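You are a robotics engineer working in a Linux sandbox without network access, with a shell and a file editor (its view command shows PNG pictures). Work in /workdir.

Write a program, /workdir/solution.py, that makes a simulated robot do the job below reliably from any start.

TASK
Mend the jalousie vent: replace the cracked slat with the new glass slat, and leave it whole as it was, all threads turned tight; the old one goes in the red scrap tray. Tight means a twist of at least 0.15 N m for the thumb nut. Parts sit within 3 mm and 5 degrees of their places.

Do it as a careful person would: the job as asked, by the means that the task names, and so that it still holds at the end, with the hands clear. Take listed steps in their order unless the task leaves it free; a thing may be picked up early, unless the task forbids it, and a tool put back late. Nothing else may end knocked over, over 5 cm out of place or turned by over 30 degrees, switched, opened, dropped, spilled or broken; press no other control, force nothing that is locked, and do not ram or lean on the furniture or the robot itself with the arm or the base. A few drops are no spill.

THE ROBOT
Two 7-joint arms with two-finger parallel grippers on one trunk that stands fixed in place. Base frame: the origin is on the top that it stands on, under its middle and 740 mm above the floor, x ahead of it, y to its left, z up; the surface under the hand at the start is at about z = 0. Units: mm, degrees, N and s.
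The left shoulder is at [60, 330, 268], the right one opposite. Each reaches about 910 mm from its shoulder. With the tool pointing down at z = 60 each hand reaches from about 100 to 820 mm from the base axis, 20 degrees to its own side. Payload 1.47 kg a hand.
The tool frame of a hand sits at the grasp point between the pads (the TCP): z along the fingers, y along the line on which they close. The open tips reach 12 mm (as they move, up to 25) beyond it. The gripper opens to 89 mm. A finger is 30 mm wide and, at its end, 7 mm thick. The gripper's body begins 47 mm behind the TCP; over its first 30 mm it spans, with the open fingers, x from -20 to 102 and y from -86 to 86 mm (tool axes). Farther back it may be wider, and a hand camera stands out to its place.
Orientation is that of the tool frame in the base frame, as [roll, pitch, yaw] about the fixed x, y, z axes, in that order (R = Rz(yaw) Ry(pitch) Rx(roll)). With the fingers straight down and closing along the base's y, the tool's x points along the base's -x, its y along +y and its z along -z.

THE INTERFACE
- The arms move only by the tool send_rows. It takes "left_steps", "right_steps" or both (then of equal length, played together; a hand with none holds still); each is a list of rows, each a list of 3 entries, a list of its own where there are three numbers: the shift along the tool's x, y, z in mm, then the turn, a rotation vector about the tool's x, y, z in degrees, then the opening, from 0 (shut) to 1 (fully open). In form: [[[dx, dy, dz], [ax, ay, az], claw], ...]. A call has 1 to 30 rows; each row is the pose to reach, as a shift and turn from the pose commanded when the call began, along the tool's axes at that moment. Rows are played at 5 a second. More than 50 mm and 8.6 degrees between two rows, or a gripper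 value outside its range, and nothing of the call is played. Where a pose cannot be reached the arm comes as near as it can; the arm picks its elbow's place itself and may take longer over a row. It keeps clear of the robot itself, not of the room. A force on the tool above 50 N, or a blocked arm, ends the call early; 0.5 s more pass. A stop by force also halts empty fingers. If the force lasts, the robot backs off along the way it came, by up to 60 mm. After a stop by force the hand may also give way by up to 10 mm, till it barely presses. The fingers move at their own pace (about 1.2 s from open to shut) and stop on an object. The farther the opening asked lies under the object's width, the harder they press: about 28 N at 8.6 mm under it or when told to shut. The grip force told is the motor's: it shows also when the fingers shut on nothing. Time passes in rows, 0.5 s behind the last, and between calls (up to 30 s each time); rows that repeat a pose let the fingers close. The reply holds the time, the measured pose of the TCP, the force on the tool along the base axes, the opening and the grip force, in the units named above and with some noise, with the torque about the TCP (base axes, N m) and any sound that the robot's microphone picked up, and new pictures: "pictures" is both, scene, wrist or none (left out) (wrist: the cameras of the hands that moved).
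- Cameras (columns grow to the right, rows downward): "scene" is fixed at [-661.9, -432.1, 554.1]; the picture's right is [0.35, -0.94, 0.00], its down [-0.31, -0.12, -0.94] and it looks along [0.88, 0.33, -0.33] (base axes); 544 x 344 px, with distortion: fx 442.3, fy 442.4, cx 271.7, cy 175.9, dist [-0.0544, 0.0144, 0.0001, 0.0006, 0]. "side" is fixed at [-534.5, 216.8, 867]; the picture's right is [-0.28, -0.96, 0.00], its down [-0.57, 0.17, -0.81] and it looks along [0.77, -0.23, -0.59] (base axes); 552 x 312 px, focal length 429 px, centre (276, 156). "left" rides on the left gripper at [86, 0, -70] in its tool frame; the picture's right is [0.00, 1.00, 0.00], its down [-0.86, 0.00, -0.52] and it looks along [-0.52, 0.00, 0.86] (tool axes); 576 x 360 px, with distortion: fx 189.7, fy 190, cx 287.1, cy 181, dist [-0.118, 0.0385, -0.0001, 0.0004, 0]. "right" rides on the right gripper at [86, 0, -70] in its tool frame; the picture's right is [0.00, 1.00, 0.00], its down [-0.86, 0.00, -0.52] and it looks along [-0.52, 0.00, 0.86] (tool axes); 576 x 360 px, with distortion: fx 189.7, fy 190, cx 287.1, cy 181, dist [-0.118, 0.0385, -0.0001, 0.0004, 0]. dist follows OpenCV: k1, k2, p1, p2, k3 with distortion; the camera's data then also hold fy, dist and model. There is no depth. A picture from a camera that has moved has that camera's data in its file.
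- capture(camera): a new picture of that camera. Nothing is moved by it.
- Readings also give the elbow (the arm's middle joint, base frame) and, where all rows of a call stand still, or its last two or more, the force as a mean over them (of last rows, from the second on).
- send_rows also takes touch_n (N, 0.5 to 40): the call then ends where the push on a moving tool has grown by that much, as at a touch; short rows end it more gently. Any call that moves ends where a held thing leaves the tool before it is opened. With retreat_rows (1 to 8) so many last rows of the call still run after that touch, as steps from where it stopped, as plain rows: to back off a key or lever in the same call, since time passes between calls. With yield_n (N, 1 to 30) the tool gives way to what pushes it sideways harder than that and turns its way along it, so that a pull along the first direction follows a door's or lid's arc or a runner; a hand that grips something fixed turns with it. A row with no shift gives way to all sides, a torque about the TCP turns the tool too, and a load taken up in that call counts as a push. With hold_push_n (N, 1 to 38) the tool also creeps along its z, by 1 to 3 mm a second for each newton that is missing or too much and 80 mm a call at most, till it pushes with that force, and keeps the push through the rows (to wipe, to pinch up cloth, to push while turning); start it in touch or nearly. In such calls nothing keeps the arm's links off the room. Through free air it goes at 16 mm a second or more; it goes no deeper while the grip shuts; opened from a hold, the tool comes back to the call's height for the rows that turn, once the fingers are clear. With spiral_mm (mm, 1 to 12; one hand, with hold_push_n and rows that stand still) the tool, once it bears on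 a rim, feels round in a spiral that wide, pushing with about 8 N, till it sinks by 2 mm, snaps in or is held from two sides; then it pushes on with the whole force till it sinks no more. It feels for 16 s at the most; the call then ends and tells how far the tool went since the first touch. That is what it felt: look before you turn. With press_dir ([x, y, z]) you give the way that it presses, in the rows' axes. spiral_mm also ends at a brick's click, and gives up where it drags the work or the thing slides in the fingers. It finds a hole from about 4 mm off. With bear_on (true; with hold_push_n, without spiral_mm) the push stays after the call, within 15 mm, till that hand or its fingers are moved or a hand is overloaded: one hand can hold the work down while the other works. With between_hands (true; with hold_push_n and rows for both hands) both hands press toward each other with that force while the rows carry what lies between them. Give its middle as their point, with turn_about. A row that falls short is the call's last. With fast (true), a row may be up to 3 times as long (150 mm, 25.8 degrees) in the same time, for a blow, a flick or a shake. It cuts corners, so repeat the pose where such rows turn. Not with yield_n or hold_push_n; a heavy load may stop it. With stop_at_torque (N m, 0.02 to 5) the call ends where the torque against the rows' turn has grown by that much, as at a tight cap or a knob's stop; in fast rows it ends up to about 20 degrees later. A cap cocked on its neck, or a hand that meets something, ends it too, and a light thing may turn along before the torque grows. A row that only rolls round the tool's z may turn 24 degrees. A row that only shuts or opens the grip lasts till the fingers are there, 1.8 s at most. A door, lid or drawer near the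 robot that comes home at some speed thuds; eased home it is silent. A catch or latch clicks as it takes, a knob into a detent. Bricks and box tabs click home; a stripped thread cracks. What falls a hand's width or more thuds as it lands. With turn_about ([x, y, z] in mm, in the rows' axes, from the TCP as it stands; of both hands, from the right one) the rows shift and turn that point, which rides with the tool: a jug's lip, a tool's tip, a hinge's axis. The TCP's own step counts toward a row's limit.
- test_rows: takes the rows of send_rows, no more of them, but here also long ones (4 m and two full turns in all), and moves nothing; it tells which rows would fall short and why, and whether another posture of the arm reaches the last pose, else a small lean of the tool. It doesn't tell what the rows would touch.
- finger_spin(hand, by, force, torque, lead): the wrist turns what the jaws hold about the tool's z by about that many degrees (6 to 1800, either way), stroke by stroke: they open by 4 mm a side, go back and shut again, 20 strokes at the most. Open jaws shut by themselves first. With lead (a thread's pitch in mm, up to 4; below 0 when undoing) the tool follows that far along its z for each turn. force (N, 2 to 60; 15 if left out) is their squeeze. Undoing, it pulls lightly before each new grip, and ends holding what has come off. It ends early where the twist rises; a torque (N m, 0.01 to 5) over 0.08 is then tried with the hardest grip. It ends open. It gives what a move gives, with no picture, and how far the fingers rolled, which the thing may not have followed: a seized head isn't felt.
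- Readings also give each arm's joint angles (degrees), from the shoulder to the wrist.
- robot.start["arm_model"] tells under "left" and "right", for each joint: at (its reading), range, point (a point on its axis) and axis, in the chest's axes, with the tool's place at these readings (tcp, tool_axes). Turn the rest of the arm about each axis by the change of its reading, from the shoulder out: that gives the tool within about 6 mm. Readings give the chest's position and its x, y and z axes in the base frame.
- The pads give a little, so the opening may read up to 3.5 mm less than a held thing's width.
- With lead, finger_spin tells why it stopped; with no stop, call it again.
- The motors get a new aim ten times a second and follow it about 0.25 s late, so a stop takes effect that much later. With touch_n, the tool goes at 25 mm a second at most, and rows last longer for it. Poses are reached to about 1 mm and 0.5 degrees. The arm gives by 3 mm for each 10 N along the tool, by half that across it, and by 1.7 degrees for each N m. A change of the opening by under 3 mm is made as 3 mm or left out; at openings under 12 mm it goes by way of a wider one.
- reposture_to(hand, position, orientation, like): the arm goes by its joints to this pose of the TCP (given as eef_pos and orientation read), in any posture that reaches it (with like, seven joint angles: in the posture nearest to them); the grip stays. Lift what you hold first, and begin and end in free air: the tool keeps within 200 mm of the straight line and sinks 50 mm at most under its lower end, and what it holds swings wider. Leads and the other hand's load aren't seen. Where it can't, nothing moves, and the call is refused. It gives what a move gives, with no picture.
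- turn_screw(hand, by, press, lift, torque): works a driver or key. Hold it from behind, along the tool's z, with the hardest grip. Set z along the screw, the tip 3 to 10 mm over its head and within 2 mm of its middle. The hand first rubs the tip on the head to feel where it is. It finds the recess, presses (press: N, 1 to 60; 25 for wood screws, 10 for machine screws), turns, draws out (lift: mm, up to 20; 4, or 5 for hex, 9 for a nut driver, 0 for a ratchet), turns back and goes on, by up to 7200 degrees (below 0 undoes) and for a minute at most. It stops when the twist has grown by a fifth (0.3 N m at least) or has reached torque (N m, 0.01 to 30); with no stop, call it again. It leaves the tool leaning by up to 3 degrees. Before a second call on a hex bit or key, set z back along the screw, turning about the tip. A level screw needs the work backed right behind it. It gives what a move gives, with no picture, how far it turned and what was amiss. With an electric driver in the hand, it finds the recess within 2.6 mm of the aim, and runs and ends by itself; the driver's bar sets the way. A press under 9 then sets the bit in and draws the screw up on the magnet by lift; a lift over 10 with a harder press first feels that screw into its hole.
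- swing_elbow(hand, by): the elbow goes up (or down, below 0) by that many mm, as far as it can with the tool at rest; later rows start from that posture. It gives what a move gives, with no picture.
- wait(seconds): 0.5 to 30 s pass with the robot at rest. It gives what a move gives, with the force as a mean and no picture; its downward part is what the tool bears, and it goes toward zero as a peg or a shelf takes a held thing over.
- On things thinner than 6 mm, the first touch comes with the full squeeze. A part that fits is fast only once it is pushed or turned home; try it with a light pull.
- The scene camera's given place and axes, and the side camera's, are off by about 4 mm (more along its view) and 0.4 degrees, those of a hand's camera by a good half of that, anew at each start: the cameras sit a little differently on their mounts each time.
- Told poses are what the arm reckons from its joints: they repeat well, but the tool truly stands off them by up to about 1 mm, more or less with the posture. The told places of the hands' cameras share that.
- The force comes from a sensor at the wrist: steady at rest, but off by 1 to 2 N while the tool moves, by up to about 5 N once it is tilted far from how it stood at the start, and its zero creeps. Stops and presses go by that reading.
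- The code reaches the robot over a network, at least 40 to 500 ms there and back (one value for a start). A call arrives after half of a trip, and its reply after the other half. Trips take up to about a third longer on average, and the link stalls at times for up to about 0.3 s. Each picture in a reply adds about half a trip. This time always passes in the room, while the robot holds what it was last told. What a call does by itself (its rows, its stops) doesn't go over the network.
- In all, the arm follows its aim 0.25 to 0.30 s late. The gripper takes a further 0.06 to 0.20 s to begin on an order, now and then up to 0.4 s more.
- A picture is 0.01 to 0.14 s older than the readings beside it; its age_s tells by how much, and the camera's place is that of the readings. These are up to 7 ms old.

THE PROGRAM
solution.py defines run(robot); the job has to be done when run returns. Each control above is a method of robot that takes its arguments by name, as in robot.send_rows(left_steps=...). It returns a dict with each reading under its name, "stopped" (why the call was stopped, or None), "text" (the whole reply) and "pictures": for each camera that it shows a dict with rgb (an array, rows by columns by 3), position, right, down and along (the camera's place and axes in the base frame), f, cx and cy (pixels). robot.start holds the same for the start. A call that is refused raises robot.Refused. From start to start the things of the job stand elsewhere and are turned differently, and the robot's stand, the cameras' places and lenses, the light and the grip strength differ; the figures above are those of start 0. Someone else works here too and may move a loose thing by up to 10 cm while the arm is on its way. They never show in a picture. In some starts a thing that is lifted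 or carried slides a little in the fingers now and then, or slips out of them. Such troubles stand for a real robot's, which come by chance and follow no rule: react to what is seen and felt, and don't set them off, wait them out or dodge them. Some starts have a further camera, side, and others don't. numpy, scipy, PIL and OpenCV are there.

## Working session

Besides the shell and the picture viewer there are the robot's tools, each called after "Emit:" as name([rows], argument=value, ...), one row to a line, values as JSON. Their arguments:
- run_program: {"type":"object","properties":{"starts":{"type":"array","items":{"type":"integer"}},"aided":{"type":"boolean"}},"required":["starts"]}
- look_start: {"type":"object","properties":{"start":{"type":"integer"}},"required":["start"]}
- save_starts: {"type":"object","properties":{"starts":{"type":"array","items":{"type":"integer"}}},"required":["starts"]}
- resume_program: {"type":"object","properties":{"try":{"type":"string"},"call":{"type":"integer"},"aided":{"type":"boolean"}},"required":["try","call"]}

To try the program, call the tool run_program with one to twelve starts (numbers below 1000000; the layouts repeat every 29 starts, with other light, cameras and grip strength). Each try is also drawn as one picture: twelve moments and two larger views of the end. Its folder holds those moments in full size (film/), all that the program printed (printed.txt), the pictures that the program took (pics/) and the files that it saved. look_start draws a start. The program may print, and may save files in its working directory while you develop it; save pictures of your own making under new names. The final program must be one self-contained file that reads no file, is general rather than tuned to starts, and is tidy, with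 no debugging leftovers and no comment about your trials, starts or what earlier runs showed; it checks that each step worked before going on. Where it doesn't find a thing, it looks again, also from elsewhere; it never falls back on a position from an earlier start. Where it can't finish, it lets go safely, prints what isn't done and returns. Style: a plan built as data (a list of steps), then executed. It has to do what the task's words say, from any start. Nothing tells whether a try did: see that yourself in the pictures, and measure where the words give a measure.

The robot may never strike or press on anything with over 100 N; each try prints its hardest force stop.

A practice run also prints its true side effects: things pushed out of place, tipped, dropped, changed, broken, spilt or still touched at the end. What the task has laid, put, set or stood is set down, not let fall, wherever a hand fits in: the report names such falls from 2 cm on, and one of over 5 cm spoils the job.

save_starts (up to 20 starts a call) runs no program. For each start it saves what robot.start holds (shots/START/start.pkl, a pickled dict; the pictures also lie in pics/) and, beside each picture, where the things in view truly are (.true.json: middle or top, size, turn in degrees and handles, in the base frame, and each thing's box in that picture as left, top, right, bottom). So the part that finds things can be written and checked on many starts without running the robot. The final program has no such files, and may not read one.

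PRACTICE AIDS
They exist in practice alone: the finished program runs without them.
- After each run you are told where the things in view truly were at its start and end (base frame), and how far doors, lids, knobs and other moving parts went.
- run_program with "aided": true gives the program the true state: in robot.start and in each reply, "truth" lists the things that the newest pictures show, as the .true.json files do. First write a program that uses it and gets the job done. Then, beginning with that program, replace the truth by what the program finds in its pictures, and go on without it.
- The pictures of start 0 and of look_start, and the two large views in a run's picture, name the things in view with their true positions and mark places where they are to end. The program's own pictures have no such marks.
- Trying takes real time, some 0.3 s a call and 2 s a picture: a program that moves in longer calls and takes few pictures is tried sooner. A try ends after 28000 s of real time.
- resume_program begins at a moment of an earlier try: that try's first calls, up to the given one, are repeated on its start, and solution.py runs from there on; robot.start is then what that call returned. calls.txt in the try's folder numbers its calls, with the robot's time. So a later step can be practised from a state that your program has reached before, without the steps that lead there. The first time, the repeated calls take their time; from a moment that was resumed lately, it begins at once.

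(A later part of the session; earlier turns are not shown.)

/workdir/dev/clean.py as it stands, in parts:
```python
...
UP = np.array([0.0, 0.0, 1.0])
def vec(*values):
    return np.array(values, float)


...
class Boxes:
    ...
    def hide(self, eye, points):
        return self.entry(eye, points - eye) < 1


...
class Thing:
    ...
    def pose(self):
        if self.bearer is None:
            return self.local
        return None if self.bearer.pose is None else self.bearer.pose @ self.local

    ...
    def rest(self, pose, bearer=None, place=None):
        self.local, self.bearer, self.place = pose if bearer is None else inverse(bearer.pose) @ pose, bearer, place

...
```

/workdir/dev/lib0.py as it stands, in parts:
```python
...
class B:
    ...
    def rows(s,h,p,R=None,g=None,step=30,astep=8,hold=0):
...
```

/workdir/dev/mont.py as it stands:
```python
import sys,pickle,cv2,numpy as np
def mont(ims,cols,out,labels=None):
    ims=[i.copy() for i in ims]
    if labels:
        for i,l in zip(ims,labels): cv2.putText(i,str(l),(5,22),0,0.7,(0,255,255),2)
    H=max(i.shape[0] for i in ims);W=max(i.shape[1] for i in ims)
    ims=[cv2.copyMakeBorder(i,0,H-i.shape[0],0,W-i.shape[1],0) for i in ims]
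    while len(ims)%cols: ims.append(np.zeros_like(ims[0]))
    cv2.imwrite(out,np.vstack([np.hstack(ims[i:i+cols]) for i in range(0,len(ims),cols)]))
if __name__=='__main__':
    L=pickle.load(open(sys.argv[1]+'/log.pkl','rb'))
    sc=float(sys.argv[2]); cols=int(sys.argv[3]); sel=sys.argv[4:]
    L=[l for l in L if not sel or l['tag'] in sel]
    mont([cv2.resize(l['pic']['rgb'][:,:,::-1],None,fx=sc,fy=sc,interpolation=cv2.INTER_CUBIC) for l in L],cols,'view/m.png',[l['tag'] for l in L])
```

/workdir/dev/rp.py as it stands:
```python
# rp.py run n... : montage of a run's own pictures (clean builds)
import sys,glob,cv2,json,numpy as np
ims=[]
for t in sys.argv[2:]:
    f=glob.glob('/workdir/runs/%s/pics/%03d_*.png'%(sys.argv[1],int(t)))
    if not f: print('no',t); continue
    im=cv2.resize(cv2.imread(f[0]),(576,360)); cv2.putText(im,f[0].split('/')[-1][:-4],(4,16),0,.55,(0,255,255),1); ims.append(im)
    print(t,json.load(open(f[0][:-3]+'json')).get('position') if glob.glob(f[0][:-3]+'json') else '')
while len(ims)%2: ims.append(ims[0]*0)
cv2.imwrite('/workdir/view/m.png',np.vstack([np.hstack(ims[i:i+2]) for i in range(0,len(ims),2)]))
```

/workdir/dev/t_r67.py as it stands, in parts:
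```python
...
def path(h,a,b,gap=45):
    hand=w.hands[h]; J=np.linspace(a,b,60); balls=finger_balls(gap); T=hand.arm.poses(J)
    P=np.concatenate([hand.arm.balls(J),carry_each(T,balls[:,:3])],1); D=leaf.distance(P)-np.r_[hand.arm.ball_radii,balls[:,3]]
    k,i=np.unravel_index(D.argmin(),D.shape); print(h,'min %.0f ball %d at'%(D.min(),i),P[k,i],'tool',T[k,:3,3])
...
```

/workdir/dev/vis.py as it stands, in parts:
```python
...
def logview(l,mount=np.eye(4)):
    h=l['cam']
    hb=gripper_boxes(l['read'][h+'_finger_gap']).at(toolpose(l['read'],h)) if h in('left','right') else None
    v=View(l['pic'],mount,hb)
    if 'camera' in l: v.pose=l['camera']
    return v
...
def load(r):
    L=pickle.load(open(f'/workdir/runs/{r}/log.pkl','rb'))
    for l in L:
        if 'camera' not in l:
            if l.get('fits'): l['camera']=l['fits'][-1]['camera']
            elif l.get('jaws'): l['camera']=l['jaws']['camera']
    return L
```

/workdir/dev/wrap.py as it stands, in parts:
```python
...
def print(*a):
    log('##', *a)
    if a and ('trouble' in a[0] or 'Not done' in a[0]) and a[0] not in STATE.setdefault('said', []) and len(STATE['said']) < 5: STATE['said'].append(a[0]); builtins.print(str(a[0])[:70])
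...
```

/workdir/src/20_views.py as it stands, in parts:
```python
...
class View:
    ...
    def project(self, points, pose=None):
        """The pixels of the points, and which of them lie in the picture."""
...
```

```bash
cd /workdir; cat src/32_hand.py; cat dev/vis.py; cat dev/trial_drops.py
```

```text
# ---------------------------------------------------------------- the hands

MOST_ROWS, TRIES_WITH_ONE_GRIP = 30, 3
GIVE = vec(0.15, 0.15, 0.3)


class Trouble(Exception):
    """Something didn't go as it should."""


class InTheWay(Exception):
    """To get at a part, others have to be taken off first."""


@dataclasses.dataclass
class Exit:
    """How a hand gets out from among the things: the way, how far along it, its jaws if empty, and its force when free."""
    way: np.ndarray
    end: np.ndarray
    opening: float
    force: np.ndarray


def finger_tip(gap):
    return 25 - 13 * np.clip((gap - 20) / 69, 0, 1) ** 2


def gripper_boxes(gap):
    """The parts of the gripper that hide things from its own camera, in the tool frame."""
    tip = finger_tip(gap)
    return Boxes([(shift(z=-79), vec(48, 120, 66))]
                 + [(shift(0, side * (gap / 2 + 8), tip - 30), vec(33, 18.5, 62)) for side in SIDES]
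                 + [(shift(0, side * (gap / 2 + 24), tip - 72), vec(34, 50, 44)) for side in SIDES])


def finger_balls(gap):
    """Balls that cover the fingers, in the tool frame: x, y, z, the radius, and the room wanted around it."""
    one = [(x, y, z, radius, room) for x in (-10, 10)
           for y, z, radius, room in ((3.5, 20.5, 4.5, 3), (7.5, 3, 8, 5), (7.5, -15, 8, 5))]
    one += [(0, 12, -38, 16, 8), (0, 32, -60, 20, 10)]
    return np.array([(x, side * (gap / 2 + y), z + finger_tip(gap) - 25, *rest) for side in SIDES for x, y, z, *rest in one])


def room_between_grippers(part, held, taken):
    """The room that a gripper which opens round the part has beside the one that holds it."""
    holding, taking = (np.r_[HAND_BALLS, finger_balls(gap)[:, :4]] for gap in (part.kind.width(held), part.kind.approach(taken)))
    gaps = spatial.distance.cdist(carry(held, holding[:, :3]), carry(taken, taking[:, :3]))
    return np.min(gaps - holding[:, 3:] - taking[:, 3])


class Hand:
    """One hand: its newest readings, what it holds, and its moves."""

    def __init__(self, robot, name):
        self.robot, self.name, self.arm = robot, name, Arm(robot.start, name)
        self.opening, self.mount, self.parked, self.exit = FULL_OPENING, np.eye(4), None, None
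        self.load, self.tries = None, 0
        self.note(robot.start)

    def note(self, reply):
        self.pose = shift(*reply[f"{self.name}_eef_pos"])
        self.pose[:3, :3] = Rotation.from_euler("xyz", reply[f"{self.name}_orientation"], degrees=True).as_matrix()
        self.joints, self.force, self.moment = (
            vec(*reply[f"{self.name}_{key}"]) for key in ("joint angles", "wrist_force", "moment"))
        self.gap = reply[f"{self.name}_finger_gap"]

    def check(self, reply, may_stop=False):
        """Takes in a move's reply. Tells whether a touch or a twist that was asked for has ended it."""
        self.note(reply)
        self.parked, stopped = None, reply["stopped"] or ""
        if self.load and self.gap < self.load.kind.width(self.load.grasp) - 4:
            lost, self.load = self.load, None
            lost.lose()
            raise Trouble(f"the {lost.name} slipped out of the fingers")
        if stopped and not (may_stop and any(words in stopped for words in ("asked", "sank"))):
            raise Trouble(f"the {self.name} hand {stopped}")
        return bool(stopped)

    def send(self, rows, **options):
        steps = [[row[:3].tolist(), row[3:].tolist(), self.opening / FULL_OPENING] for row in rows]
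        return self.robot.send_rows(**{f"{self.name}_steps": steps}, **options)

    def play(self, rows, **options):
        """Plays the rows. If they fall short, it goes back, so that the arm stands where it was told to."""
        reply = self.send(rows, **options)
        if "out of reach" in reply["text"] and not reply["stopped"]:
            self.check(self.send([six_of(inverse(nudge(rows[-1])) @ nudge(row)) for row in rows[-2::-1] + [np.zeros(6)]]))
            raise Trouble(f"the {self.name} arm falls short")
        return self.check(reply, may_stop=bool(options))

    def move(self, goal, pace=20.0, **options):
        """Goes straight to the goal, by pace mm a row."""
        step = six_of(inverse(self.pose) @ goal)
        count = math.ceil(max(min(np.linalg.norm(step[:3]) / pace, MOST_ROWS), np.linalg.norm(step[3:]) / 7, 1))
        return self.play([step * (k + 1) / count for k in range(count)], **options)

    def settle(self, goal):
        """Corrects the small misses that friction in the joints leaves."""
        for share in (1, 0.7, 0.6, 0.5):
            miss = six_of(inverse(self.pose) @ goal)
            if np.linalg.norm(miss[:3]) < 0.35 and np.linalg.norm(miss[3:]) < 0.15:
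                return
            self.move(self.pose @ nudge(miss * share), pace=5)

    def roll(self, degrees, lead=0.0, pace=24.0, aside=vec(0, 0, 0), **options):
        """Rolls about the tool's z, going along it by lead mm a turn. The first row only sets the jaws."""
        step = np.r_[aside + lead * degrees / 360 * UP, 0, 0, degrees]
        count = math.ceil(max(abs(degrees) / pace, np.linalg.norm(step[:3]) / 0.5, 1))
        return self.play([step * k / count for k in range(count + 1)], **options)

    def strain_from(self, rest):
        """How far the force that has grown since it read rest bends the tool aside, along the tool's axes."""
        return (self.force - rest) @ self.pose[:3, :3] * GIVE

    def set_jaws(self, opening):
        if opening != self.opening:
            self.opening = opening
            self.play([np.zeros(6)])

    def feels(self, part, grasp):
        return abs(self.gap - part.kind.width(grasp)) < 3.5

    def expect_between_jaws(self, part, grasp):
        if not self.feels(part, grasp):
            part.lose()
            raise Trouble(f"the jaws shut to {self.gap:.0f} mm, not on the {part.name}")

    def take(self, part, seat, grasp):
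        """Notes that the hand holds the part, which the jaws have centred and lined up."""
        along, _, deeper = (inverse(self.pose) @ seat @ grasp)[:3, 3]
        part.rest(self.pose @ shift(along, 0, deeper) @ inverse(grasp), self)
        self.load, self.tries = part, 0

    def let_go(self, place=None, seat=None):
        """Opens the jaws. Without a place, the part has to be found again."""
        part, opening = self.load, self.load.kind.approach(self.load.grasp)
        self.load = None
        if place:
            part.rest(seat, place.base, place)
        else:
            part.lose()
        self.set_jaws(opening)

    def feel_for_hole(self, push, radius):
        self.play([np.zeros(6)] * 2, hold_push_n=push, spiral_mm=radius)

    def repose(self, pose, joints):
        angles = Rotation.from_matrix(pose[:3, :3]).as_euler("xyz", degrees=True)
        self.check(self.robot.reposture_to(hand=self.name, position=pose[:3, 3].tolist(),
                                           orientation=angles.tolist(), like=joints.tolist()))

    def look(self, *other_hands):
        picture = self.robot.capture(camera=self.name)["pictures"][self.name]
        return View(picture, self.mount, sum((gripper_boxes(hand.gap).at(hand.pose) for hand in (self, *other_hands)), Boxes()))
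import pickle,sys,time,glob,os,json
os.environ['OMP_NUM_THREADS']='1'; os.environ['OPENBLAS_NUM_THREADS']='1'
sys.path.insert(0,'/workdir/dev'); sys.path.insert(0,'/workdir')
from mont import mont
from lay2 import truth
exec(open('/workdir/dev/clean.py').read())
np.set_printoptions(precision=2,suppress=True,linewidth=170)
def toolpose(r,h):
    T=np.eye(4); T[:3,:3]=Rotation.from_euler('xyz',r[h+'_orientation'],degrees=True).as_matrix(); T[:3,3]=r[h+'_eef_pos']; return T
def logview(l,mount=np.eye(4)):
    h=l['cam']
    hb=gripper_boxes(l['read'][h+'_finger_gap']).at(toolpose(l['read'],h)) if h in('left','right') else None
    v=View(l['pic'],mount,hb)
    if 'camera' in l: v.pose=l['camera']
    return v
def draw(v,items,mount=np.eye(4),sc=2,reach=2,hb=Boxes()):
    im=cv2.resize(v.rgb[:,:,::-1].astype(np.uint8),None,fx=sc,fy=sc,interpolation=cv2.INTER_CUBIC)
    for shape,pose in items:
        pts,found,out,w=match_edges(shape,pose,v,v.pose@mount,hb,reach)
        px=v.project(carry(pose,pts),v.pose@mount)[0]
        for p,f,o,ww in zip(px,found,out,w):
            c=(0,255,0) if ww>.3 and abs((p-f)@o)<1 else (0,0,255) if ww>.3 else (255,0,255)
            cv2.circle(im,tuple(np.rint(((p+.5)*sc-.5)*16).astype(int)),16,c,-1,cv2.LINE_AA,4)
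    return im
def load(r):
    L=pickle.load(open(f'/workdir/runs/{r}/log.pkl','rb'))
    for l in L:
        if 'camera' not in l:
            if l.get('fits'): l['camera']=l['fits'][-1]['camera']
            elif l.get('jaws'): l['camera']=l['jaws']['camera']
    return L
rng = np.random.default_rng(START or 0)
def phase(): return ('lift', rng.uniform(20, 60)) if rng.random() < 0.2 else ('travel', rng.uniform(0.1, 1.0))
CR, NW = ('cracked slat', 'scrap tray'), ('new slat', "cracked slat's seat")
n = ['first nut', 'second nut'][rng.integers(2)]
NT, BR = (n, ['table', n + "'s seat"][rng.integers(2)]), ('keeper bar', ['table', "keeper bar's seat"][rng.integers(2)])
DROPS = [{CR: ('lift', rng.uniform(50, 90)), NT: phase()}, {NW: ('enter', rng.uniform(55, 90)), NT: phase()},
         {CR: ('travel', rng.uniform(0.03, 0.3)), BR: phase()}, {NW: phase(), NT: phase()}][(START or 0) % 4]
log('DROPS', DROPS)
def drop(hand):
    log('## FORCED DROP', hand.load.name, r1((hand.load.pose @ hand.load.kind.middle)[:3, 3]))
    keep = hand.opening; hand.opening = min(hand.gap + 4, 89); hand.send([np.zeros(6)] * 2); hand.opening = keep
    hand.play([np.zeros(6)] * 2)
@patch(Worker, 'move_part')
def _(real, w, part, target): STATE['step'] = (part, target); return real(w, part, target)
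PLAN[:] = [(p[0], Worker.move_part, *p[2:]) if len(p) > 2 else p for p in PLAN]
@patch(Worker, 'get_clear')
def _(real, w):
    d = DROPS.get(STATE.get('step'))
    if d and d[0] == 'lift' and w.hand.load and w.hand.exit:
        del DROPS[STATE['step']]; w.hand.move(shift(*w.hand.exit.way * d[1]) @ w.hand.pose, pace=4, touch_n=7); drop(w.hand)
    return real(w)
@patch(Clips, 'enter')
def _(real, place, hand, part, lane):
    d = DROPS.get(STATE.get('step'))
    if d and d[0] == 'enter':
        del DROPS[STATE['step']]; hand.move(lane.tool(d[1]), pace=4); drop(hand)
    return real(place, hand, part, lane)
@patch(Planner, 'travel')
def _(real, pl, hand, goal):
    d = DROPS.get(STATE.get('step'))
    if d and d[0] == 'travel' and hand.load:
        route = pl.route(hand, goal, ROOMY)
        if route:
            del DROPS[STATE['step']]; u = d[1] * len(route)
            for q in route[:int(u)]: pl.sweep(hand, q)
            q = route[min(int(u), len(route) - 1)]; pl.sweep(hand, hand.joints + (q - hand.joints) * (u - int(u))); drop(hand)
    return real(pl, hand, goal)
```

```bash
cd /workdir; cat runs/032_start298/pics/171_left.json | head -c 700; echo; cat dev/wrap.py | head -80; ls runs/032_start298
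```

```text
{"position": [400.4, -309.8, 270.6], "right": [-0.7428, -0.6695, -0.0016], "down": [-0.5733, 0.6347, 0.5181], "along": [-0.3459, 0.3857, -0.8554], "f": 189.7, "cx": 287.1, "cy": 181.0, "fy": 190.0, "dist": [-0.118, 0.0385, -0.0001, 0.0004, 0], "model": "radial", "age_s": 0.028}


# ================= dev logging =================
import os, pickle, builtins, time, traceback
LOG = open('log.txt', 'w'); PICS = []; STATE = {'n': 0, 't': 0, 'truth': None}
def log(*a): builtins.print(*a, file=LOG, flush=True)
def print(*a):
    log('##', *a)
    if a and ('trouble' in a[0] or 'Not done' in a[0]) and a[0] not in STATE.setdefault('said', []) and len(STATE['said']) < 5: STATE['said'].append(a[0]); builtins.print(str(a[0])[:70])
def r1(v, n=1): return '[' + ' '.join(('%%.%df' % n) % x for x in np.ravel(v)) + ']'
def p6(P): return r1(np.r_[P[:3, 3], yaw_of(P)])
class Spy:
    def __init__(s, robot): s.r = robot; s.start = robot.start; s.Refused = robot.Refused; s.last = dict(robot.start)
    def __getattr__(s, name):
        f = getattr(s.r, name)
        def call(**k):
            STATE['n'] += 1
            try: rep = f(**k)
            except s.Refused as e:
                log('%d REFUSED %s %s %s' % (STATE['n'], name, str(e)[:60], r1(k.get('like', []), 0))); raise
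            if name == 'capture':
                cam = k['camera']; STATE['truth'] = rep.get('truth')
                PICS.append(dict(tag=str(STATE['n']), cam=cam, pic=rep['pictures'][cam], read={a: b for a, b in s.last.items() if a not in ('pictures', 'truth', 'arm_model')}, truth=rep.get('truth')))
                return rep
            s.last = rep
            h = k.get('hand') or ('left' if 'left_steps' in k else 'right'); rows = k.get(h + '_steps')
            opt = {a: b for a, b in k.items() if a not in (h + '_steps', 'position', 'orientation', 'like', 'hand')}
            what = '%dx%s%s' % (len(rows), r1(rows[-1][0]), r1(rows[-1][1], 0) if np.abs(rows[-1][1]).max() > .5 else '') if rows else 'REPOSE dq%.0f' % np.abs(np.subtract(k['like'], rep[h + '_joint angles'])).max()
            odd = [l[:150] for l in rep['text'].split('\n') if any(w in l for w in ('reach', 'leant', 'sound', 'heard', 'thud', 'crack', 'click', 'went since'))]
            log('%d t%d %s %s %s-> %s F%s Mz%.2f g%.1f %s %s' % (STATE['n'], rep['time_s'], h[0], what, opt or '', r1(rep[h + '_eef_pos']), r1(rep[h + '_wrist_force']), rep[h + '_moment'][2], rep[h + '_finger_gap'], 'STOP ' + rep['stopped'].split(': ', 1)[-1][:45] if rep['stopped'] else '', odd or ''))
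            return rep
        return call
NAMES = {**{'slat %d' % k: 'glass slat' for k in range(1, 5)}, 'vent': 'jalousie frame', 'first nut': 'thumb nut', 'second nut': 'thumb nut', 'new slat': 'glass slat'}
def true_of(thing, pose):
    c = [t for t in STATE['truth'] or [] if t['name'] == NAMES.get(thing.name, thing.name) and 'centre' in t]
    if not c or pose is None: return ''
    mid = carry(pose, (0, 0, {NUT: 8, BAR: 6, SLAT: 37.5}.get(thing.kind, 0)))
    t = min(c, key=lambda t: np.linalg.norm(np.subtract(t['centre'], mid)))
    return 'err%s tilt%s/%.0f' % (r1(np.r_[mid - t['centre'], wrap(yaw_of(pose) - t['yaw'], 90) * (thing.kind is not NUT)][[0, 1, 2, 3] if isinstance(thing.kind, Part) else [0, 1, 3]]), t.get('tilt'), tilt_of(pose))
def state_of(sc): return [(t.name, None if t.local is None else t.local.copy(), getattr(t.bearer, 'name', None)) for t in sc.things]
def patch(cls, name):
    def deco(f):
        real = getattr(cls, name); setattr(cls, name, lambda *a, **k: f(real, *a, **k))
    return deco
def quality():
    f = STATE['fit']; return 's%.2f n%d f%.2f a%d%s' % (f.support, f.agreeing, f.fill, f.area, '' if f.convincing else ' NO')
@patch(Silhouettes, 'best_fit')
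def _(real, *a): STATE['fit'] = real(*a); return STATE['fit']
@patch(Scene, 'measure')
def _(real, sc, thing, pose, *a, **k):
    f = real(sc, thing, pose, *a, **k)
    if STATE.get('fit') is None or f.support > STATE['fit'].support or len(a[0]) > 1: STATE['fit'] = f
    if len(a[0]) > 1: log('   measure@%s %s %s %s' % (PICS[-1]['tag'], quality(), true_of(thing, f.pose), 'mount' + r1(six_of(f.mount), 2) if k.get('with_mount') else ''))
    return f
@patch(Hand, 'look')
def _(real, hand, *o):
    v = real(hand, *o); PICS[-1].update(camera=v.pose, things=state_of(STATE['w'].scene), tool=hand.pose); return v
@patch(Scene, 'follow')
def _(real, sc, thing, views, far=False):
    before, things, STATE['fit'] = thing.pose, state_of(sc), None; ok = real(sc, thing, views, far)
    log('   follow@%s %s%s d%s %s %s' % (PICS[-1]['tag'], thing.name, ' far' * far, r1(six_of(inverse(before) @ STATE['fit'].pose)[[0, 1, 2, 5]]), quality(), true_of(thing, STATE['fit'].pose)))
    if len(views) == 1: PICS[-1].setdefault('fits', []).extend([dict(name=thing.name, start=before, pose=thing.pose, spread=CLOSE_BY, things=things)] * (1 + far))
    return ok
@patch(Scene, 'confirm')
def _(real, sc, part, view):
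    f = real(sc, part, view)
    log('   confirm@%s %s d%s %s %s' % (PICS[-1]['tag'], part.name, r1(six_of(inverse(part.pose) @ f.pose)), quality(), true_of(part, f.pose)))
    PICS[-1].setdefault('fits', []).append(dict(name=part.name, start=part.pose, pose=f.pose, spread=IN_SEAT, things=state_of(sc)))
    return f
@patch(Scene, 'find')
def _(real, sc, thing, views, low, high):
    f = real(sc, thing, views, low, high)
    if len(views) > 1: log('   find@%s %s %s' % (PICS[-1]['tag'], thing.name, f and '%s s%.2f n%d %s' % (p6(f.pose), f.support, f.agreeing, true_of(thing, f.pose))))
    return f
@patch(Scene, 'taped_slat')
def _(real, sc, views):
    face = lattice(np.linspace(-65, 65, 40), 0, np.linspace(35, 73, 12))
    log('   blue', r1([np.sum(evidence(views, "blue", carry(slat.pose, face), sc.boxes(slat))) for slat in sc.slats]))
    return real(sc, views)
@patch(Scene, 'follow_in_jaws')
calls.txt
film
film.png
pics
printed.txt
solution.py
```

```bash
cd /workdir; sed -n '80,200p' dev/wrap.py; cat build.sh; cat dev/key.sh; ls dev
```

```text
@patch(Scene, 'follow_in_jaws')
def _(real, sc, part, view):
    before = part.pose; real(sc, part, view)
    log('   jaws@%s %s d%s %s %s' % (PICS[-1]['tag'], part.name, r1(six_of(inverse(before) @ part.pose)), quality(), true_of(part, part.pose)))
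    PICS[-1]['jaws'] = dict(n=len(view), name=part.name, before=before, after=part.pose, tool=part.bearer.pose)
@patch(Scene, 'find_lost')
def _(real, sc, part, views, around, reach, seats=()):
    PICS[-1]['lost'] = dict(name=part.name, n=len(views), around=around, reach=reach, seats=seats, things=state_of(sc))
    pose = real(sc, part, views, around, reach, seats)
    log('   lost@%s %s %s %s %s' % (PICS[-1]['tag'], part.name, pose is not None and p6(pose @ part.kind.middle), quality(), true_of(part, pose)))
    return pose
@patch(Chooser, 'pick')
def _(real, c, part, *a):
    r = real(c, part, *a)
    if not r: log('   pick None'); return r
    hand, lane = r
    log('   pick %s from %s by %s cost%.1f grasp%s way%s sweep%d' % (part.name, type(part.place).__name__, hand.name, lane.cost, r1(six_of(lane.grasp @ DOWN), 0), r1(lane.way), lane.sweep)); return hand, lane
@patch(Chooser, 'put')
def _(real, c, hand, part, target):
    lane = real(c, hand, part, target)
    log('   put %s in %s %s' % (part.name, type(target).__name__, lane and 'cost%.1f seat%s tilt%.0f sweep%d' % (lane.cost, p6(lane.seat), tilt_of(lane.seat), lane.sweep))); return lane
@patch(Worker, '__init__')
def _(real, w, robot): real(w, robot); STATE['w'] = w
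START = int(os.getcwd().split('start')[-1]) if 'start' in os.getcwd() else None
if os.path.exists('/workdir/dev/trial.py'): exec(open('/workdir/dev/trial.py').read())
_run = run
def run(robot):
    try: _run(Spy(robot))
    except Exception:
        log(traceback.format_exc()); builtins.print('CRASH', traceback.format_exc()[-300:])
    finally:
        pickle.dump(PICS, open('log.pkl', 'wb')); log('cpu', time.process_time())
#!/bin/bash
# build.sh [dev]
cd /workdir; cat src/*.py > dev/clean.py
if [ "$1" = dev ]; then cat dev/clean.py dev/wrap.py > solution.py; else cp dev/clean.py solution.py; fi
python3 -m py_compile solution.py; wc -l solution.py
mkdir -p /tmp/smoke && cd /tmp/smoke && python3 - <<'P'
import runpy,pickle
g=runpy.run_path('/workdir/solution.py')
class R:
    class Refused(Exception): pass
    start=pickle.load(open('/workdir/shots/0/start.pkl','rb'))
g['Worker'](R()); print('smoke ok')
P
#!/bin/bash
# key.sh run from to [width]: decisions only
awk -v a="$2" -v b="$3" '$0~a{p=1} p&&$0~b&&!($0~a){exit} p' /workdir/runs/$1/log.txt | grep -E "^   (lost|pick|put|confirm)|^##|spiral|leant|CRASH|Error" | sed -E 's/^#* *//; s/trouble: /! /; s/ sweep0//; s/ tilt0\/0//' | uniq -c | sed -E 's/^ *1 //; s/^ *//' | cut -c1-${4:-135}
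arm0.py
carve.py
clean.py
colX.npy
col_data.py
col_fit.py
colstat.py
dimfit.py
e1.py
e2.py
e3.py
e4.py
e5.py
ed.py
key.sh
kin_test.py
lg.sh
lib0.py
lib1.py
maps.py
mont.py
pics.py
rp.py
src_ctx10a
src_ctx11a
src_ctx11b
src_ctx4
src_ctx6
src_ctx8
src_ctx9a
t_arm.py
t_col.py
t_dbg.py
t_dims.py
t_dims2.py
t_find.py
t_fits.py
t_leaf.py
t_lost.py
t_lost2.py
t_lost3.py
t_moved.py
t_park.py
t_plan.py
t_probe.py
t_r67.py
t_r90.py
t_route.py
t_search.py
t_show.py
t_state.py
t_swing.py
t_two.py
t_why.py
t_wood.py
tr.sh
trial_drops.py
vis.py
wrap.py
```

```bash
cd /workdir; cat dev/t_lost3.py; cat lay2.py | head -30; sed -n 1,30p dev/t_plan.py; ls runs/032_start294/pics | grep png | tr '\n' ' ' | sed 's/.png//g' | cut -c500-3000
```

```text
import sys; sys.path.insert(0,'/workdir/dev')
from vis import *
from t_fits import rebuild, NAMES
def one(r):
    L=load(r); out=[]
    for i,l in enumerate(L):
        a=l.get('lost')
        if not a or a['reach']>300 or 'nut' not in a['name']: continue
        S=L[i-a['n']+1:i+1]; views=[logview(x) for x in S]; sc,h=rebuild(a['things'],np.eye(4)); part=sc[a['name']]
        T=[t for x in S for t in x['truth'] or [] if t['name']=='thumb nut' and 'centre' in t]
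        t=min(T,key=lambda t:np.linalg.norm(t['centre'][:2]-a['around'][:2])); c=vec(*t['centre'])
        if c[2]>50: continue
        shape=Shape([s.at(inverse(NUT.middle)) for s in NUT.solids]); s=sc.silhouettes(part,shape,views,c)
        txt='%s@%s t%d'%(r[9:],l['tag'],t['tilt']); rows=[]
        for lies in ([turn()],[DOWN],[turn(z=y)@turn(x=90) for y in range(0,360,30)]):
            G=[shift(c[0]+2,c[1]-2,np.abs(g[2,:3])@NUT.size/2)@g for g in lies]
            F=[s.best_fit([g],np.r_[np.abs(g[:3,:3].T)@vec(8,8,.7),np.abs(g[:3,:3].T)@vec(.3,.3,5)]) for g in G]
            f=max(F,key=lambda f:f.area); txt+=' | s%.2f a%d f%.2f e%.1f'%(f.support,f.area,f.fill,np.linalg.norm(f.pose[:3,3]-c))
        ims=[]
        for v in views:
            p=np.rint(v.project(c[None])[0][0]).astype(int); im=cv2.copyMakeBorder(v.rgb[:,:,::-1].astype(np.uint8),24,24,24,24,0)
            ims.append(cv2.resize(cv2.getRectSubPix(im,(48,48),(float(p[0]+24),float(p[1]+24))),(144,144),interpolation=cv2.INTER_CUBIC))
        out.append((txt,np.vstack(ims)))
    return out
if __name__=='__main__':
    from multiprocessing import Pool
    R=sorted(x for x in os.listdir('/workdir/runs') if x.startswith(sys.argv[1]))
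    O=sum(Pool(2).map(one,R,1),[]); print('\n'.join(o[0] for o in O)); cv2.imwrite('/workdir/view/m.png',np.hstack([o[1] for o in O][:8]))
import json,glob,sys,pickle,numpy as np
def truth(s):
    th={}
    for f in glob.glob(f'shots/{s}/pics/*.true.json'):
        for t in json.load(open(f))['things']:
            c=t.get('centre',t.get('top'))
            th[(t['name'],tuple(c))]=t
    return list(th.values())
if __name__=='__main__':
  for s in range(29):
    th=truth(s)
    st=pickle.load(open(f'shots/{s}/start.pkl','rb'))
    g=lambda n:[t for t in th if t['name']==n]
    fr=g('jalousie frame')[0]; a=np.radians(fr['yaw']); u=np.array([np.cos(a),np.sin(a)])
    cr=g('cracked slat')[0]
    new=[t for t in g('glass slat') if t['tilt']<10]
    lf=g('leaflet'); tr=g('red scrap tray')
    f=lambda t:(tuple(int(v) for v in t[0].get('centre',t[0].get('top'))[:2]),int(t[0]['yaw'])) if t else None
    print(s,'fr',f([fr]),fr['size'],'cr u=%.0f'%((np.array(cr['centre'][:2])-fr['centre'][:2])@u),'new',f(new),'leaf',f(lf),'tray',f(tr),list(st['pictures']),[int(v) for v in st['left_eef_pos']],[int(v) for v in st['right_eef_pos']], sorted(set(t['name'] for t in th)-{'jalousie frame','glass slat','cracked slat','keeper bar','leaflet','red scrap tray','scrap tray','slat holder','thumb nut'}))
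import sys,pickle,time,os
os.environ['OMP_NUM_THREADS']='1'; os.environ['OPENBLAS_NUM_THREADS']='1'
sys.path.insert(0,'/workdir'); os.chdir('/workdir')
from lay2 import truth
exec(open('/workdir/dev/clean.py').read())
np.set_printoptions(precision=0,suppress=True,linewidth=200)
class R:
    class Refused(Exception): pass
def world(s):
    seed,s=s,s%29
    r=R(); r.start=pickle.load(open(f'shots/{s}/start.pkl','rb')); w=Worker(r); t=truth(s)
    g=lambda n:[flat(*x.get('centre',x.get('top'))[:2],x['yaw']) for x in t if x['name']==n and (n!='glass slat' or x['tilt']<10)][0]
    sc=w.scene; sc.frame.local=g('jalousie frame'); sc.tray.local=g('red scrap tray'); sc.holder.local=g('glass slat'); sc.leaflet.local=g('leaflet') if s!=18 else None
    P=float(os.environ.get('PERT',0)); rng=np.random.default_rng(seed)
    if P:
        T=[x for x in sc.standing()]; base=[x.local for x in T]
        gap0=min(a.kind.body.at(a.pose).distance(carry(b.pose,b.kind.skin)).min() for a in T for b in T if a is not b)
        for _ in range(200):
            for x,b in zip(T,base): x.local=shift(*rng.uniform(-P,P,2),0)@b@turn(z=rng.uniform(-P,P)/2)
            if min(a.kind.body.at(a.pose).distance(carry(b.pose,b.kind.skin)).min() for a in T for b in T if a is not b)>min(gap0-3,25): break
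    sc.slats[2].name='cracked slat'; [w.note_home(x,Clips) for x in sc.slats]; return w
def setj(h,q): h.joints=q; h.pose=h.arm.poses(q[None])[0]
def one(s):
    w=world(s); out=[]; t0=time.process_time(); legs=[0]
    near=[999,999]
    def repose(self,pose,joints):
        J=np.linspace(self.joints,joints,50); b=finger_balls(self.gap)[:,:4]
        if self.load: b=np.r_[b,np.pad(carry(self.load.local,self.load.kind.skin),((0,0),(0,1)))]
        P=np.concatenate([self.arm.balls(J),carry_each(self.arm.poses(J),b[:,:3])],1); R=np.r_[self.arm.ball_radii,b[:,3]]
        if w.scene.leaflet.pose is not None: near[0]=min(near[0],(Boxes([BOARD]).at(w.scene.leaflet.pose).distance(P)-R)[:,FOOT:].min())
58_left 261_left 272_left 273_scene 274_side 275_left 276_right 279_right 281_right 285_right 294_right 297_right 300_right 310_right 311_scene 312_side 313_left 314_right 318_right 321_right 329_right 333_right 336_right 345_right 346_scene 347_side 348_left 349_right 353_left 356_left 364_left 367_scene 368_side 369_left 370_right 373_left 375_left 377_left 382_left 384_left 386_left 391_left 394_left 402_left 403_scene 404_side 405_left 406_right 407_left 408_left 412_left 423_left 425_left 427_left 430_left 432_left 434_left 435_scene 436_side 437_left 438_right 441_left 443_left 445_left 448_left 450_left 452_left 458_left 461_left 469_left 470_scene 471_side 472_left 473_right 474_left 475_left 477_scene 478_side 479_left 480_right 483_left 485_left 487_left 489_scene 490_side 491_left 492_right 494_left 497_right 500_left 503_right 505_scene 506_side 507_left 508_right 511_left 513_left 515_left 517_scene 518_side 519_left 520_right 522_left 525_right 528_left 531_right 533_scene 534_side 535_left 536_right 539_left 541_left 543_left 545_scene 546_side 547_left 548_right 550_left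 553_right 556_left 559_right 561_scene 562_side 563_left 564_right 567_left 569_left 571_left 573_scene 574_side 575_left 576_right 578_left 581_right 584_left 587_right 589_scene 590_side 591_left 592_right 595_left 597_left 599_left 601_scene 602_side 603_left 604_right 606_left 609_right 612_left 615_right 617_scene 618_side 619_left 620_right 623_left 625_left 627_left 629_scene 630_side 631_left 632_right 634_left 637_right 640_left 643_right 645_scene 646_side 647_left 648_right 651_left 653_left 655_left 657_scene 658_side 659_left 660_right 662_left 665_right 668_left 671_right 673_scene 674_side 675_left 676_right 679_left 681_left 683_left 685_scene 686_side 687_left 688_right 690_left 693_right 696_left 699_right 701_scene 702_side 703_left 704_right 707_left 709_left 711_left 713_scene 714_side 715_left 716_right 718_left 721_right 724_left 727_right 
```

```bash
cd /workdir; python dev/rp.py 032_start294 412 425 432 461 474 475 483 485 487 494 497 500 >/dev/null; python -c "
import cv2
im=cv2.imread('view/m.png'); import numpy as np
h=im.shape[0]//2
cv2.imwrite('view/m.png',np.hstack([im[:h],im[h:]]))"
```

```text
(no output)
```

View /workdir/view/m.png

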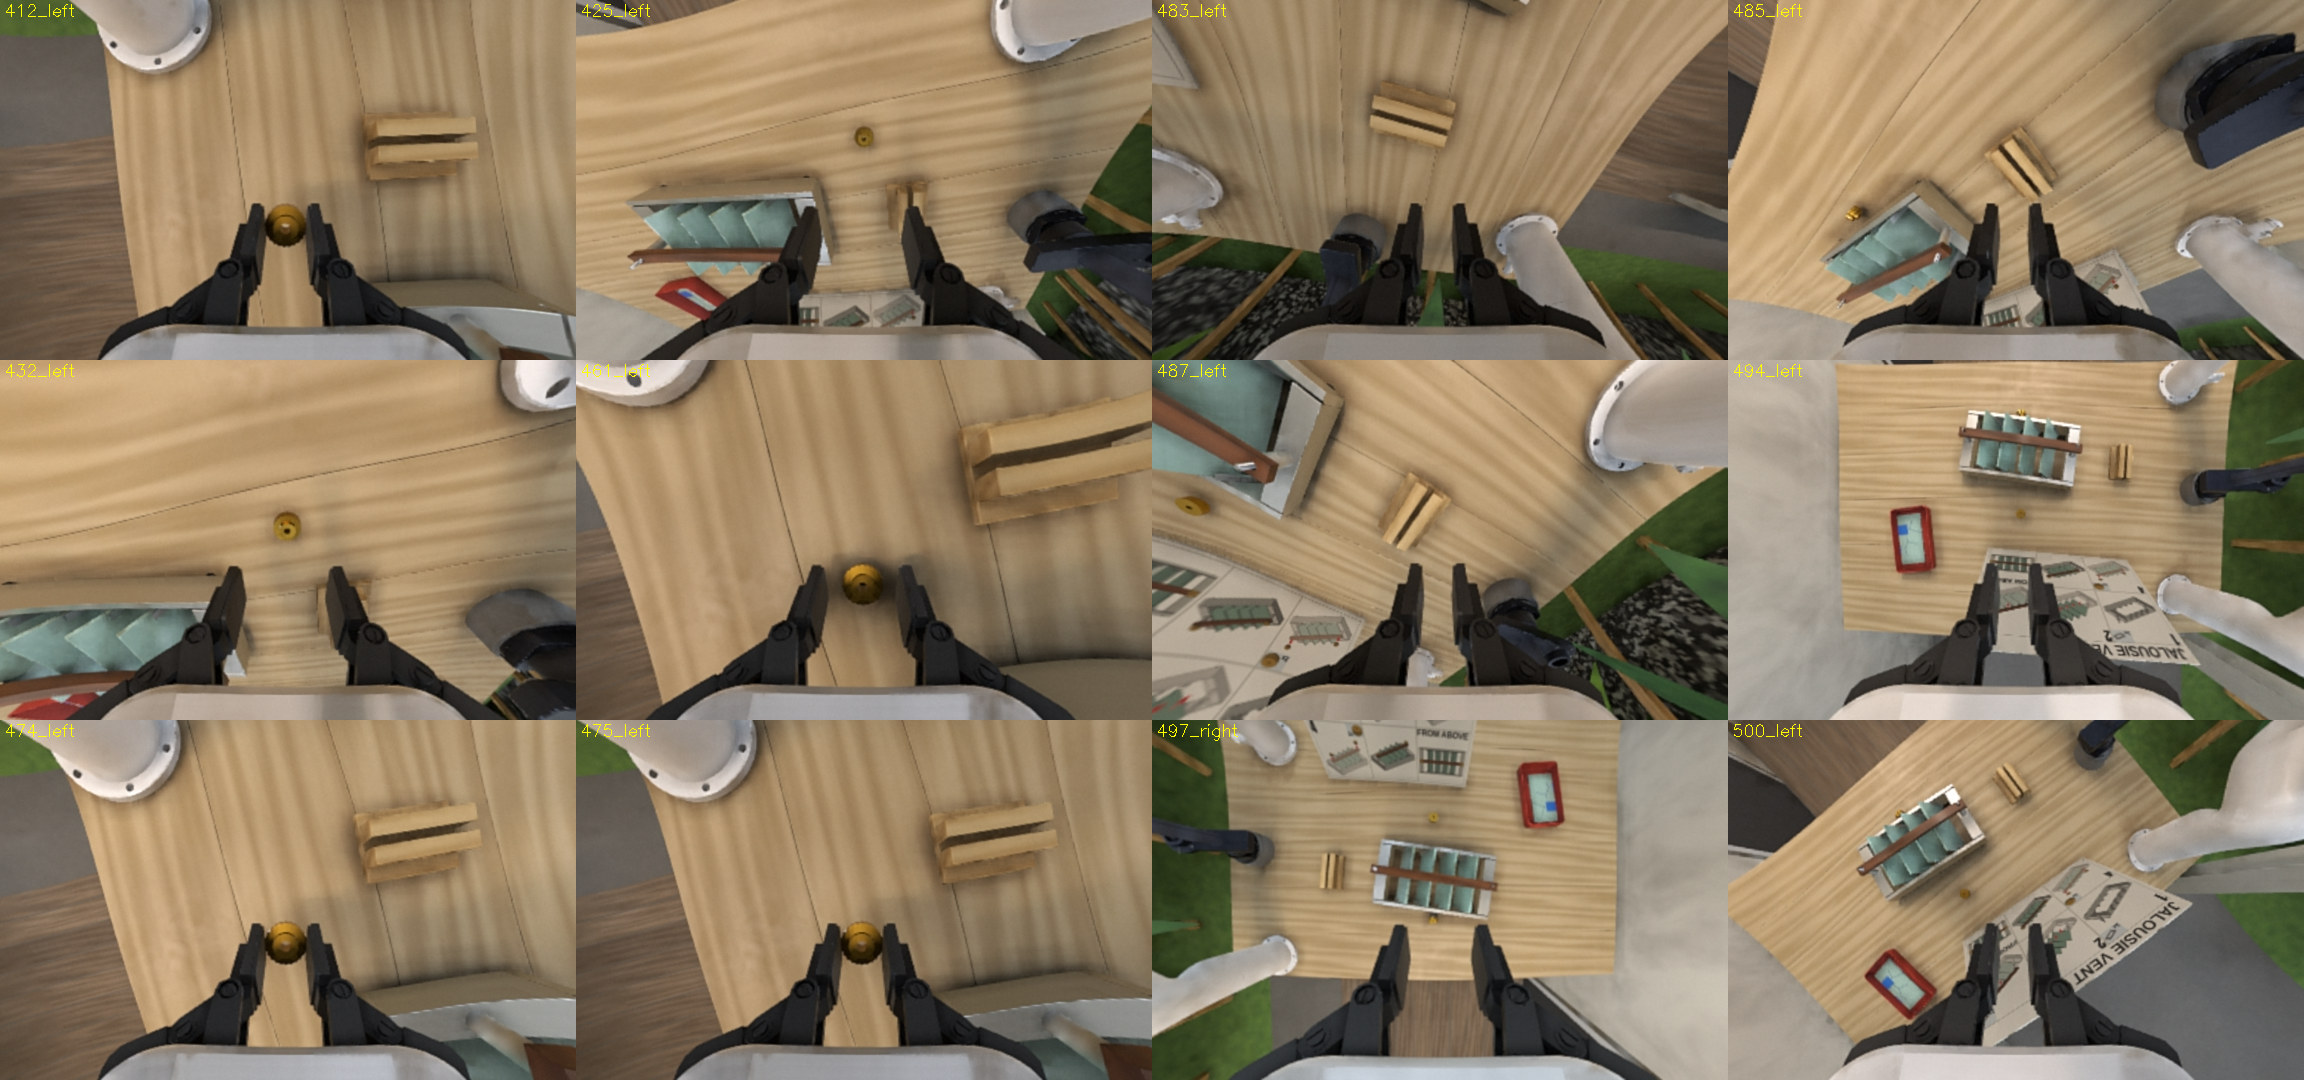

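```bash
cd /workdir; cat > dev/t_nutdata.py <<'P'
import sys; sys.path.insert(0,'/workdir/dev')
from vis import *
def one(r):
    try: L=load(r)
    except Exception as e: return []
    out=[]
    for l in L:
        if l['cam'] not in('left','right') or 'camera' not in l or not l.get('truth'): continue
        for t in l['truth']:
            if t['name']=='thumb nut' and 'centre' in t:
                c=vec(*t['centre']); d=np.linalg.norm(c-l['camera'][:3,3])
                if d<330 and (t['tilt']>30 or c[2]<12): out.append(dict(run=r,tag=l['tag'],c=c,tilt=t['tilt'],d=d,l={k:l[k] for k in ('cam','pic','read','camera')},t=t))
    return out
if __name__=='__main__':
    from multiprocessing import Pool
    R=sorted(x for x in os.listdir('/workdir/runs') if os.path.exists(f'/workdir/runs/{x}/log.pkl') and int(x[:3])>=17)
    O=sum(Pool(4).map(one,R,1),[])
    up=[o for o in O if o['tilt']<=30]; rest=[o for o in O if o['tilt']>30]
    pickle.dump(up[::4]+rest,open('/tmp/nutdata.pkl','wb'))
    import collections
    print(len(up),collections.Counter((o['run'],int(round(o['tilt']/30)*30),int(o['c'][2]/10)*10) for o in rest if o['c'][2]<30).most_common(60)); print(rest[0]['t'])
P
nproc; free -g | head -2; time python dev/t_nutdata.py
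```

```text
2
               total        used        free      shared  buff/cache   available
Mem:               3           0           3           0           0           3bash: 16437 Killed                     python dev/t_nutdata.py

real	2m41.729s
user	0m7.035s
sys	1m5.909s
```

```bash
cd /workdir
cat > dev/t_nutdata.py <<'P'
import sys; sys.path.insert(0,'/workdir/dev')
from vis import *
import collections,gc
R=sorted(x for x in os.listdir('/workdir/runs') if os.path.exists(f'/workdir/runs/{x}/log.pkl') and int(x[:3])>=17)
os.makedirs('/tmp/nd',exist_ok=True); C=collections.Counter(); n=0
for r in R:
    if 'lost@' not in open(f'/workdir/runs/{r}/log.txt').read() and n%3: n+=1; continue
    n+=1
    try: L=load(r)
    except Exception as e: continue
    out=[]
    for l in L:
        if l['cam'] not in('left','right') or 'camera' not in l or not l.get('truth'): continue
        for t in l['truth']:
            if t['name']=='thumb nut' and 'centre' in t:
                c=vec(*t['centre']); d=np.linalg.norm(c-l['camera'][:3,3])
                if d<330 and (t['tilt']>30 or c[2]<12): out.append(dict(run=r,tag=l['tag'],c=c,tilt=t['tilt'],d=d,l={k:l[k] for k in ('cam','pic','read','camera')},t=t))
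    rest=[o for o in out if o['tilt']>30]; up=[o for o in out if o['tilt']<=30][::5]
    for o in rest:
        if o['c'][2]<30: C[(r,int(round(o['tilt']/30)*30))]+=1
    pickle.dump(up+rest,open(f'/tmp/nd/{r}.pkl','wb')); del L,out; gc.collect()
print(C.most_common(60))
P
time timeout 500 python dev/t_nutdata.py; du -sh /tmp/nd
```

```text
[(('024_start133', 180), 156), (('024_start148', 90), 105), (('019_start95', 180), 51), (('028_start207', 180), 28), (('028_start207', 90), 23), (('022_start143', 90), 18), (('029_start204', 180), 18), (('018_start60', 90), 16), (('024_start136', 180), 16), (('022_start132', 90), 15), (('022_start137', 90), 15), (('024_start136', 90), 15), (('024_start149', 90), 15), (('029_start204', 90), 15), (('030_start215', 90), 15), (('031_start224', 90), 15), (('022_start131', 90), 13), (('018_start63', 180), 9), (('022_start131', 180), 9), (('024_start149', 180), 9), (('030_start215', 180), 9), (('031_start224', 180), 9), (('020_start15', 90), 8)]
920M	/tmp/nd
real	0m6.555s
user	0m3.552s
sys	0m2.619s
```

```bash
cd /workdir; cat > dev/t_nutcrop.py <<'P'
import sys; sys.path.insert(0,'/workdir/dev')
from vis import *
rng=np.random.default_rng(1); rows={0:[],180:[]}
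for f in sorted(glob.glob('/tmp/nd/*.pkl')):
    O=pickle.load(open(f,'rb'))
    for k in rows:
        S=[o for o in O if abs(o['tilt']-k)<8 and o['c'][2]<10 and 150<o['d']<260]
        for i in rng.permutation(len(S))[:(4 if k else 1)]:
            o=S[i]; v=logview(o['l']); px,seen=v.project(o['c'][None])
            if not seen[0] or v.hidden_by.hide(v.pose[:3,3],o['c'][None])[0]: continue
            w=int(190*46/o['d']); im=cv2.resize(cv2.getRectSubPix(v.rgb[:,:,::-1].astype(np.uint8),(w,w),tuple(map(float,px[0]))),(120,120),interpolation=cv2.INTER_CUBIC)
            cv2.putText(im,'%d z%.1f'%(o['d'],o['c'][2]),(2,12),0,.4,(255,255,255),1); rows[k].append(im)
print({k:len(v) for k,v in rows.items()})
ims=[]
for k in rows:
    r=(rows[k]+[rows[k][0]*0]*36)[:36]; ims+=[np.hstack(r[i:i+12]) for i in (0,12,24)]
cv2.imwrite('view/m.png',np.vstack(ims))
P
python dev/t_nutcrop.py
```

```text
{0: 43, 180: 36}
```

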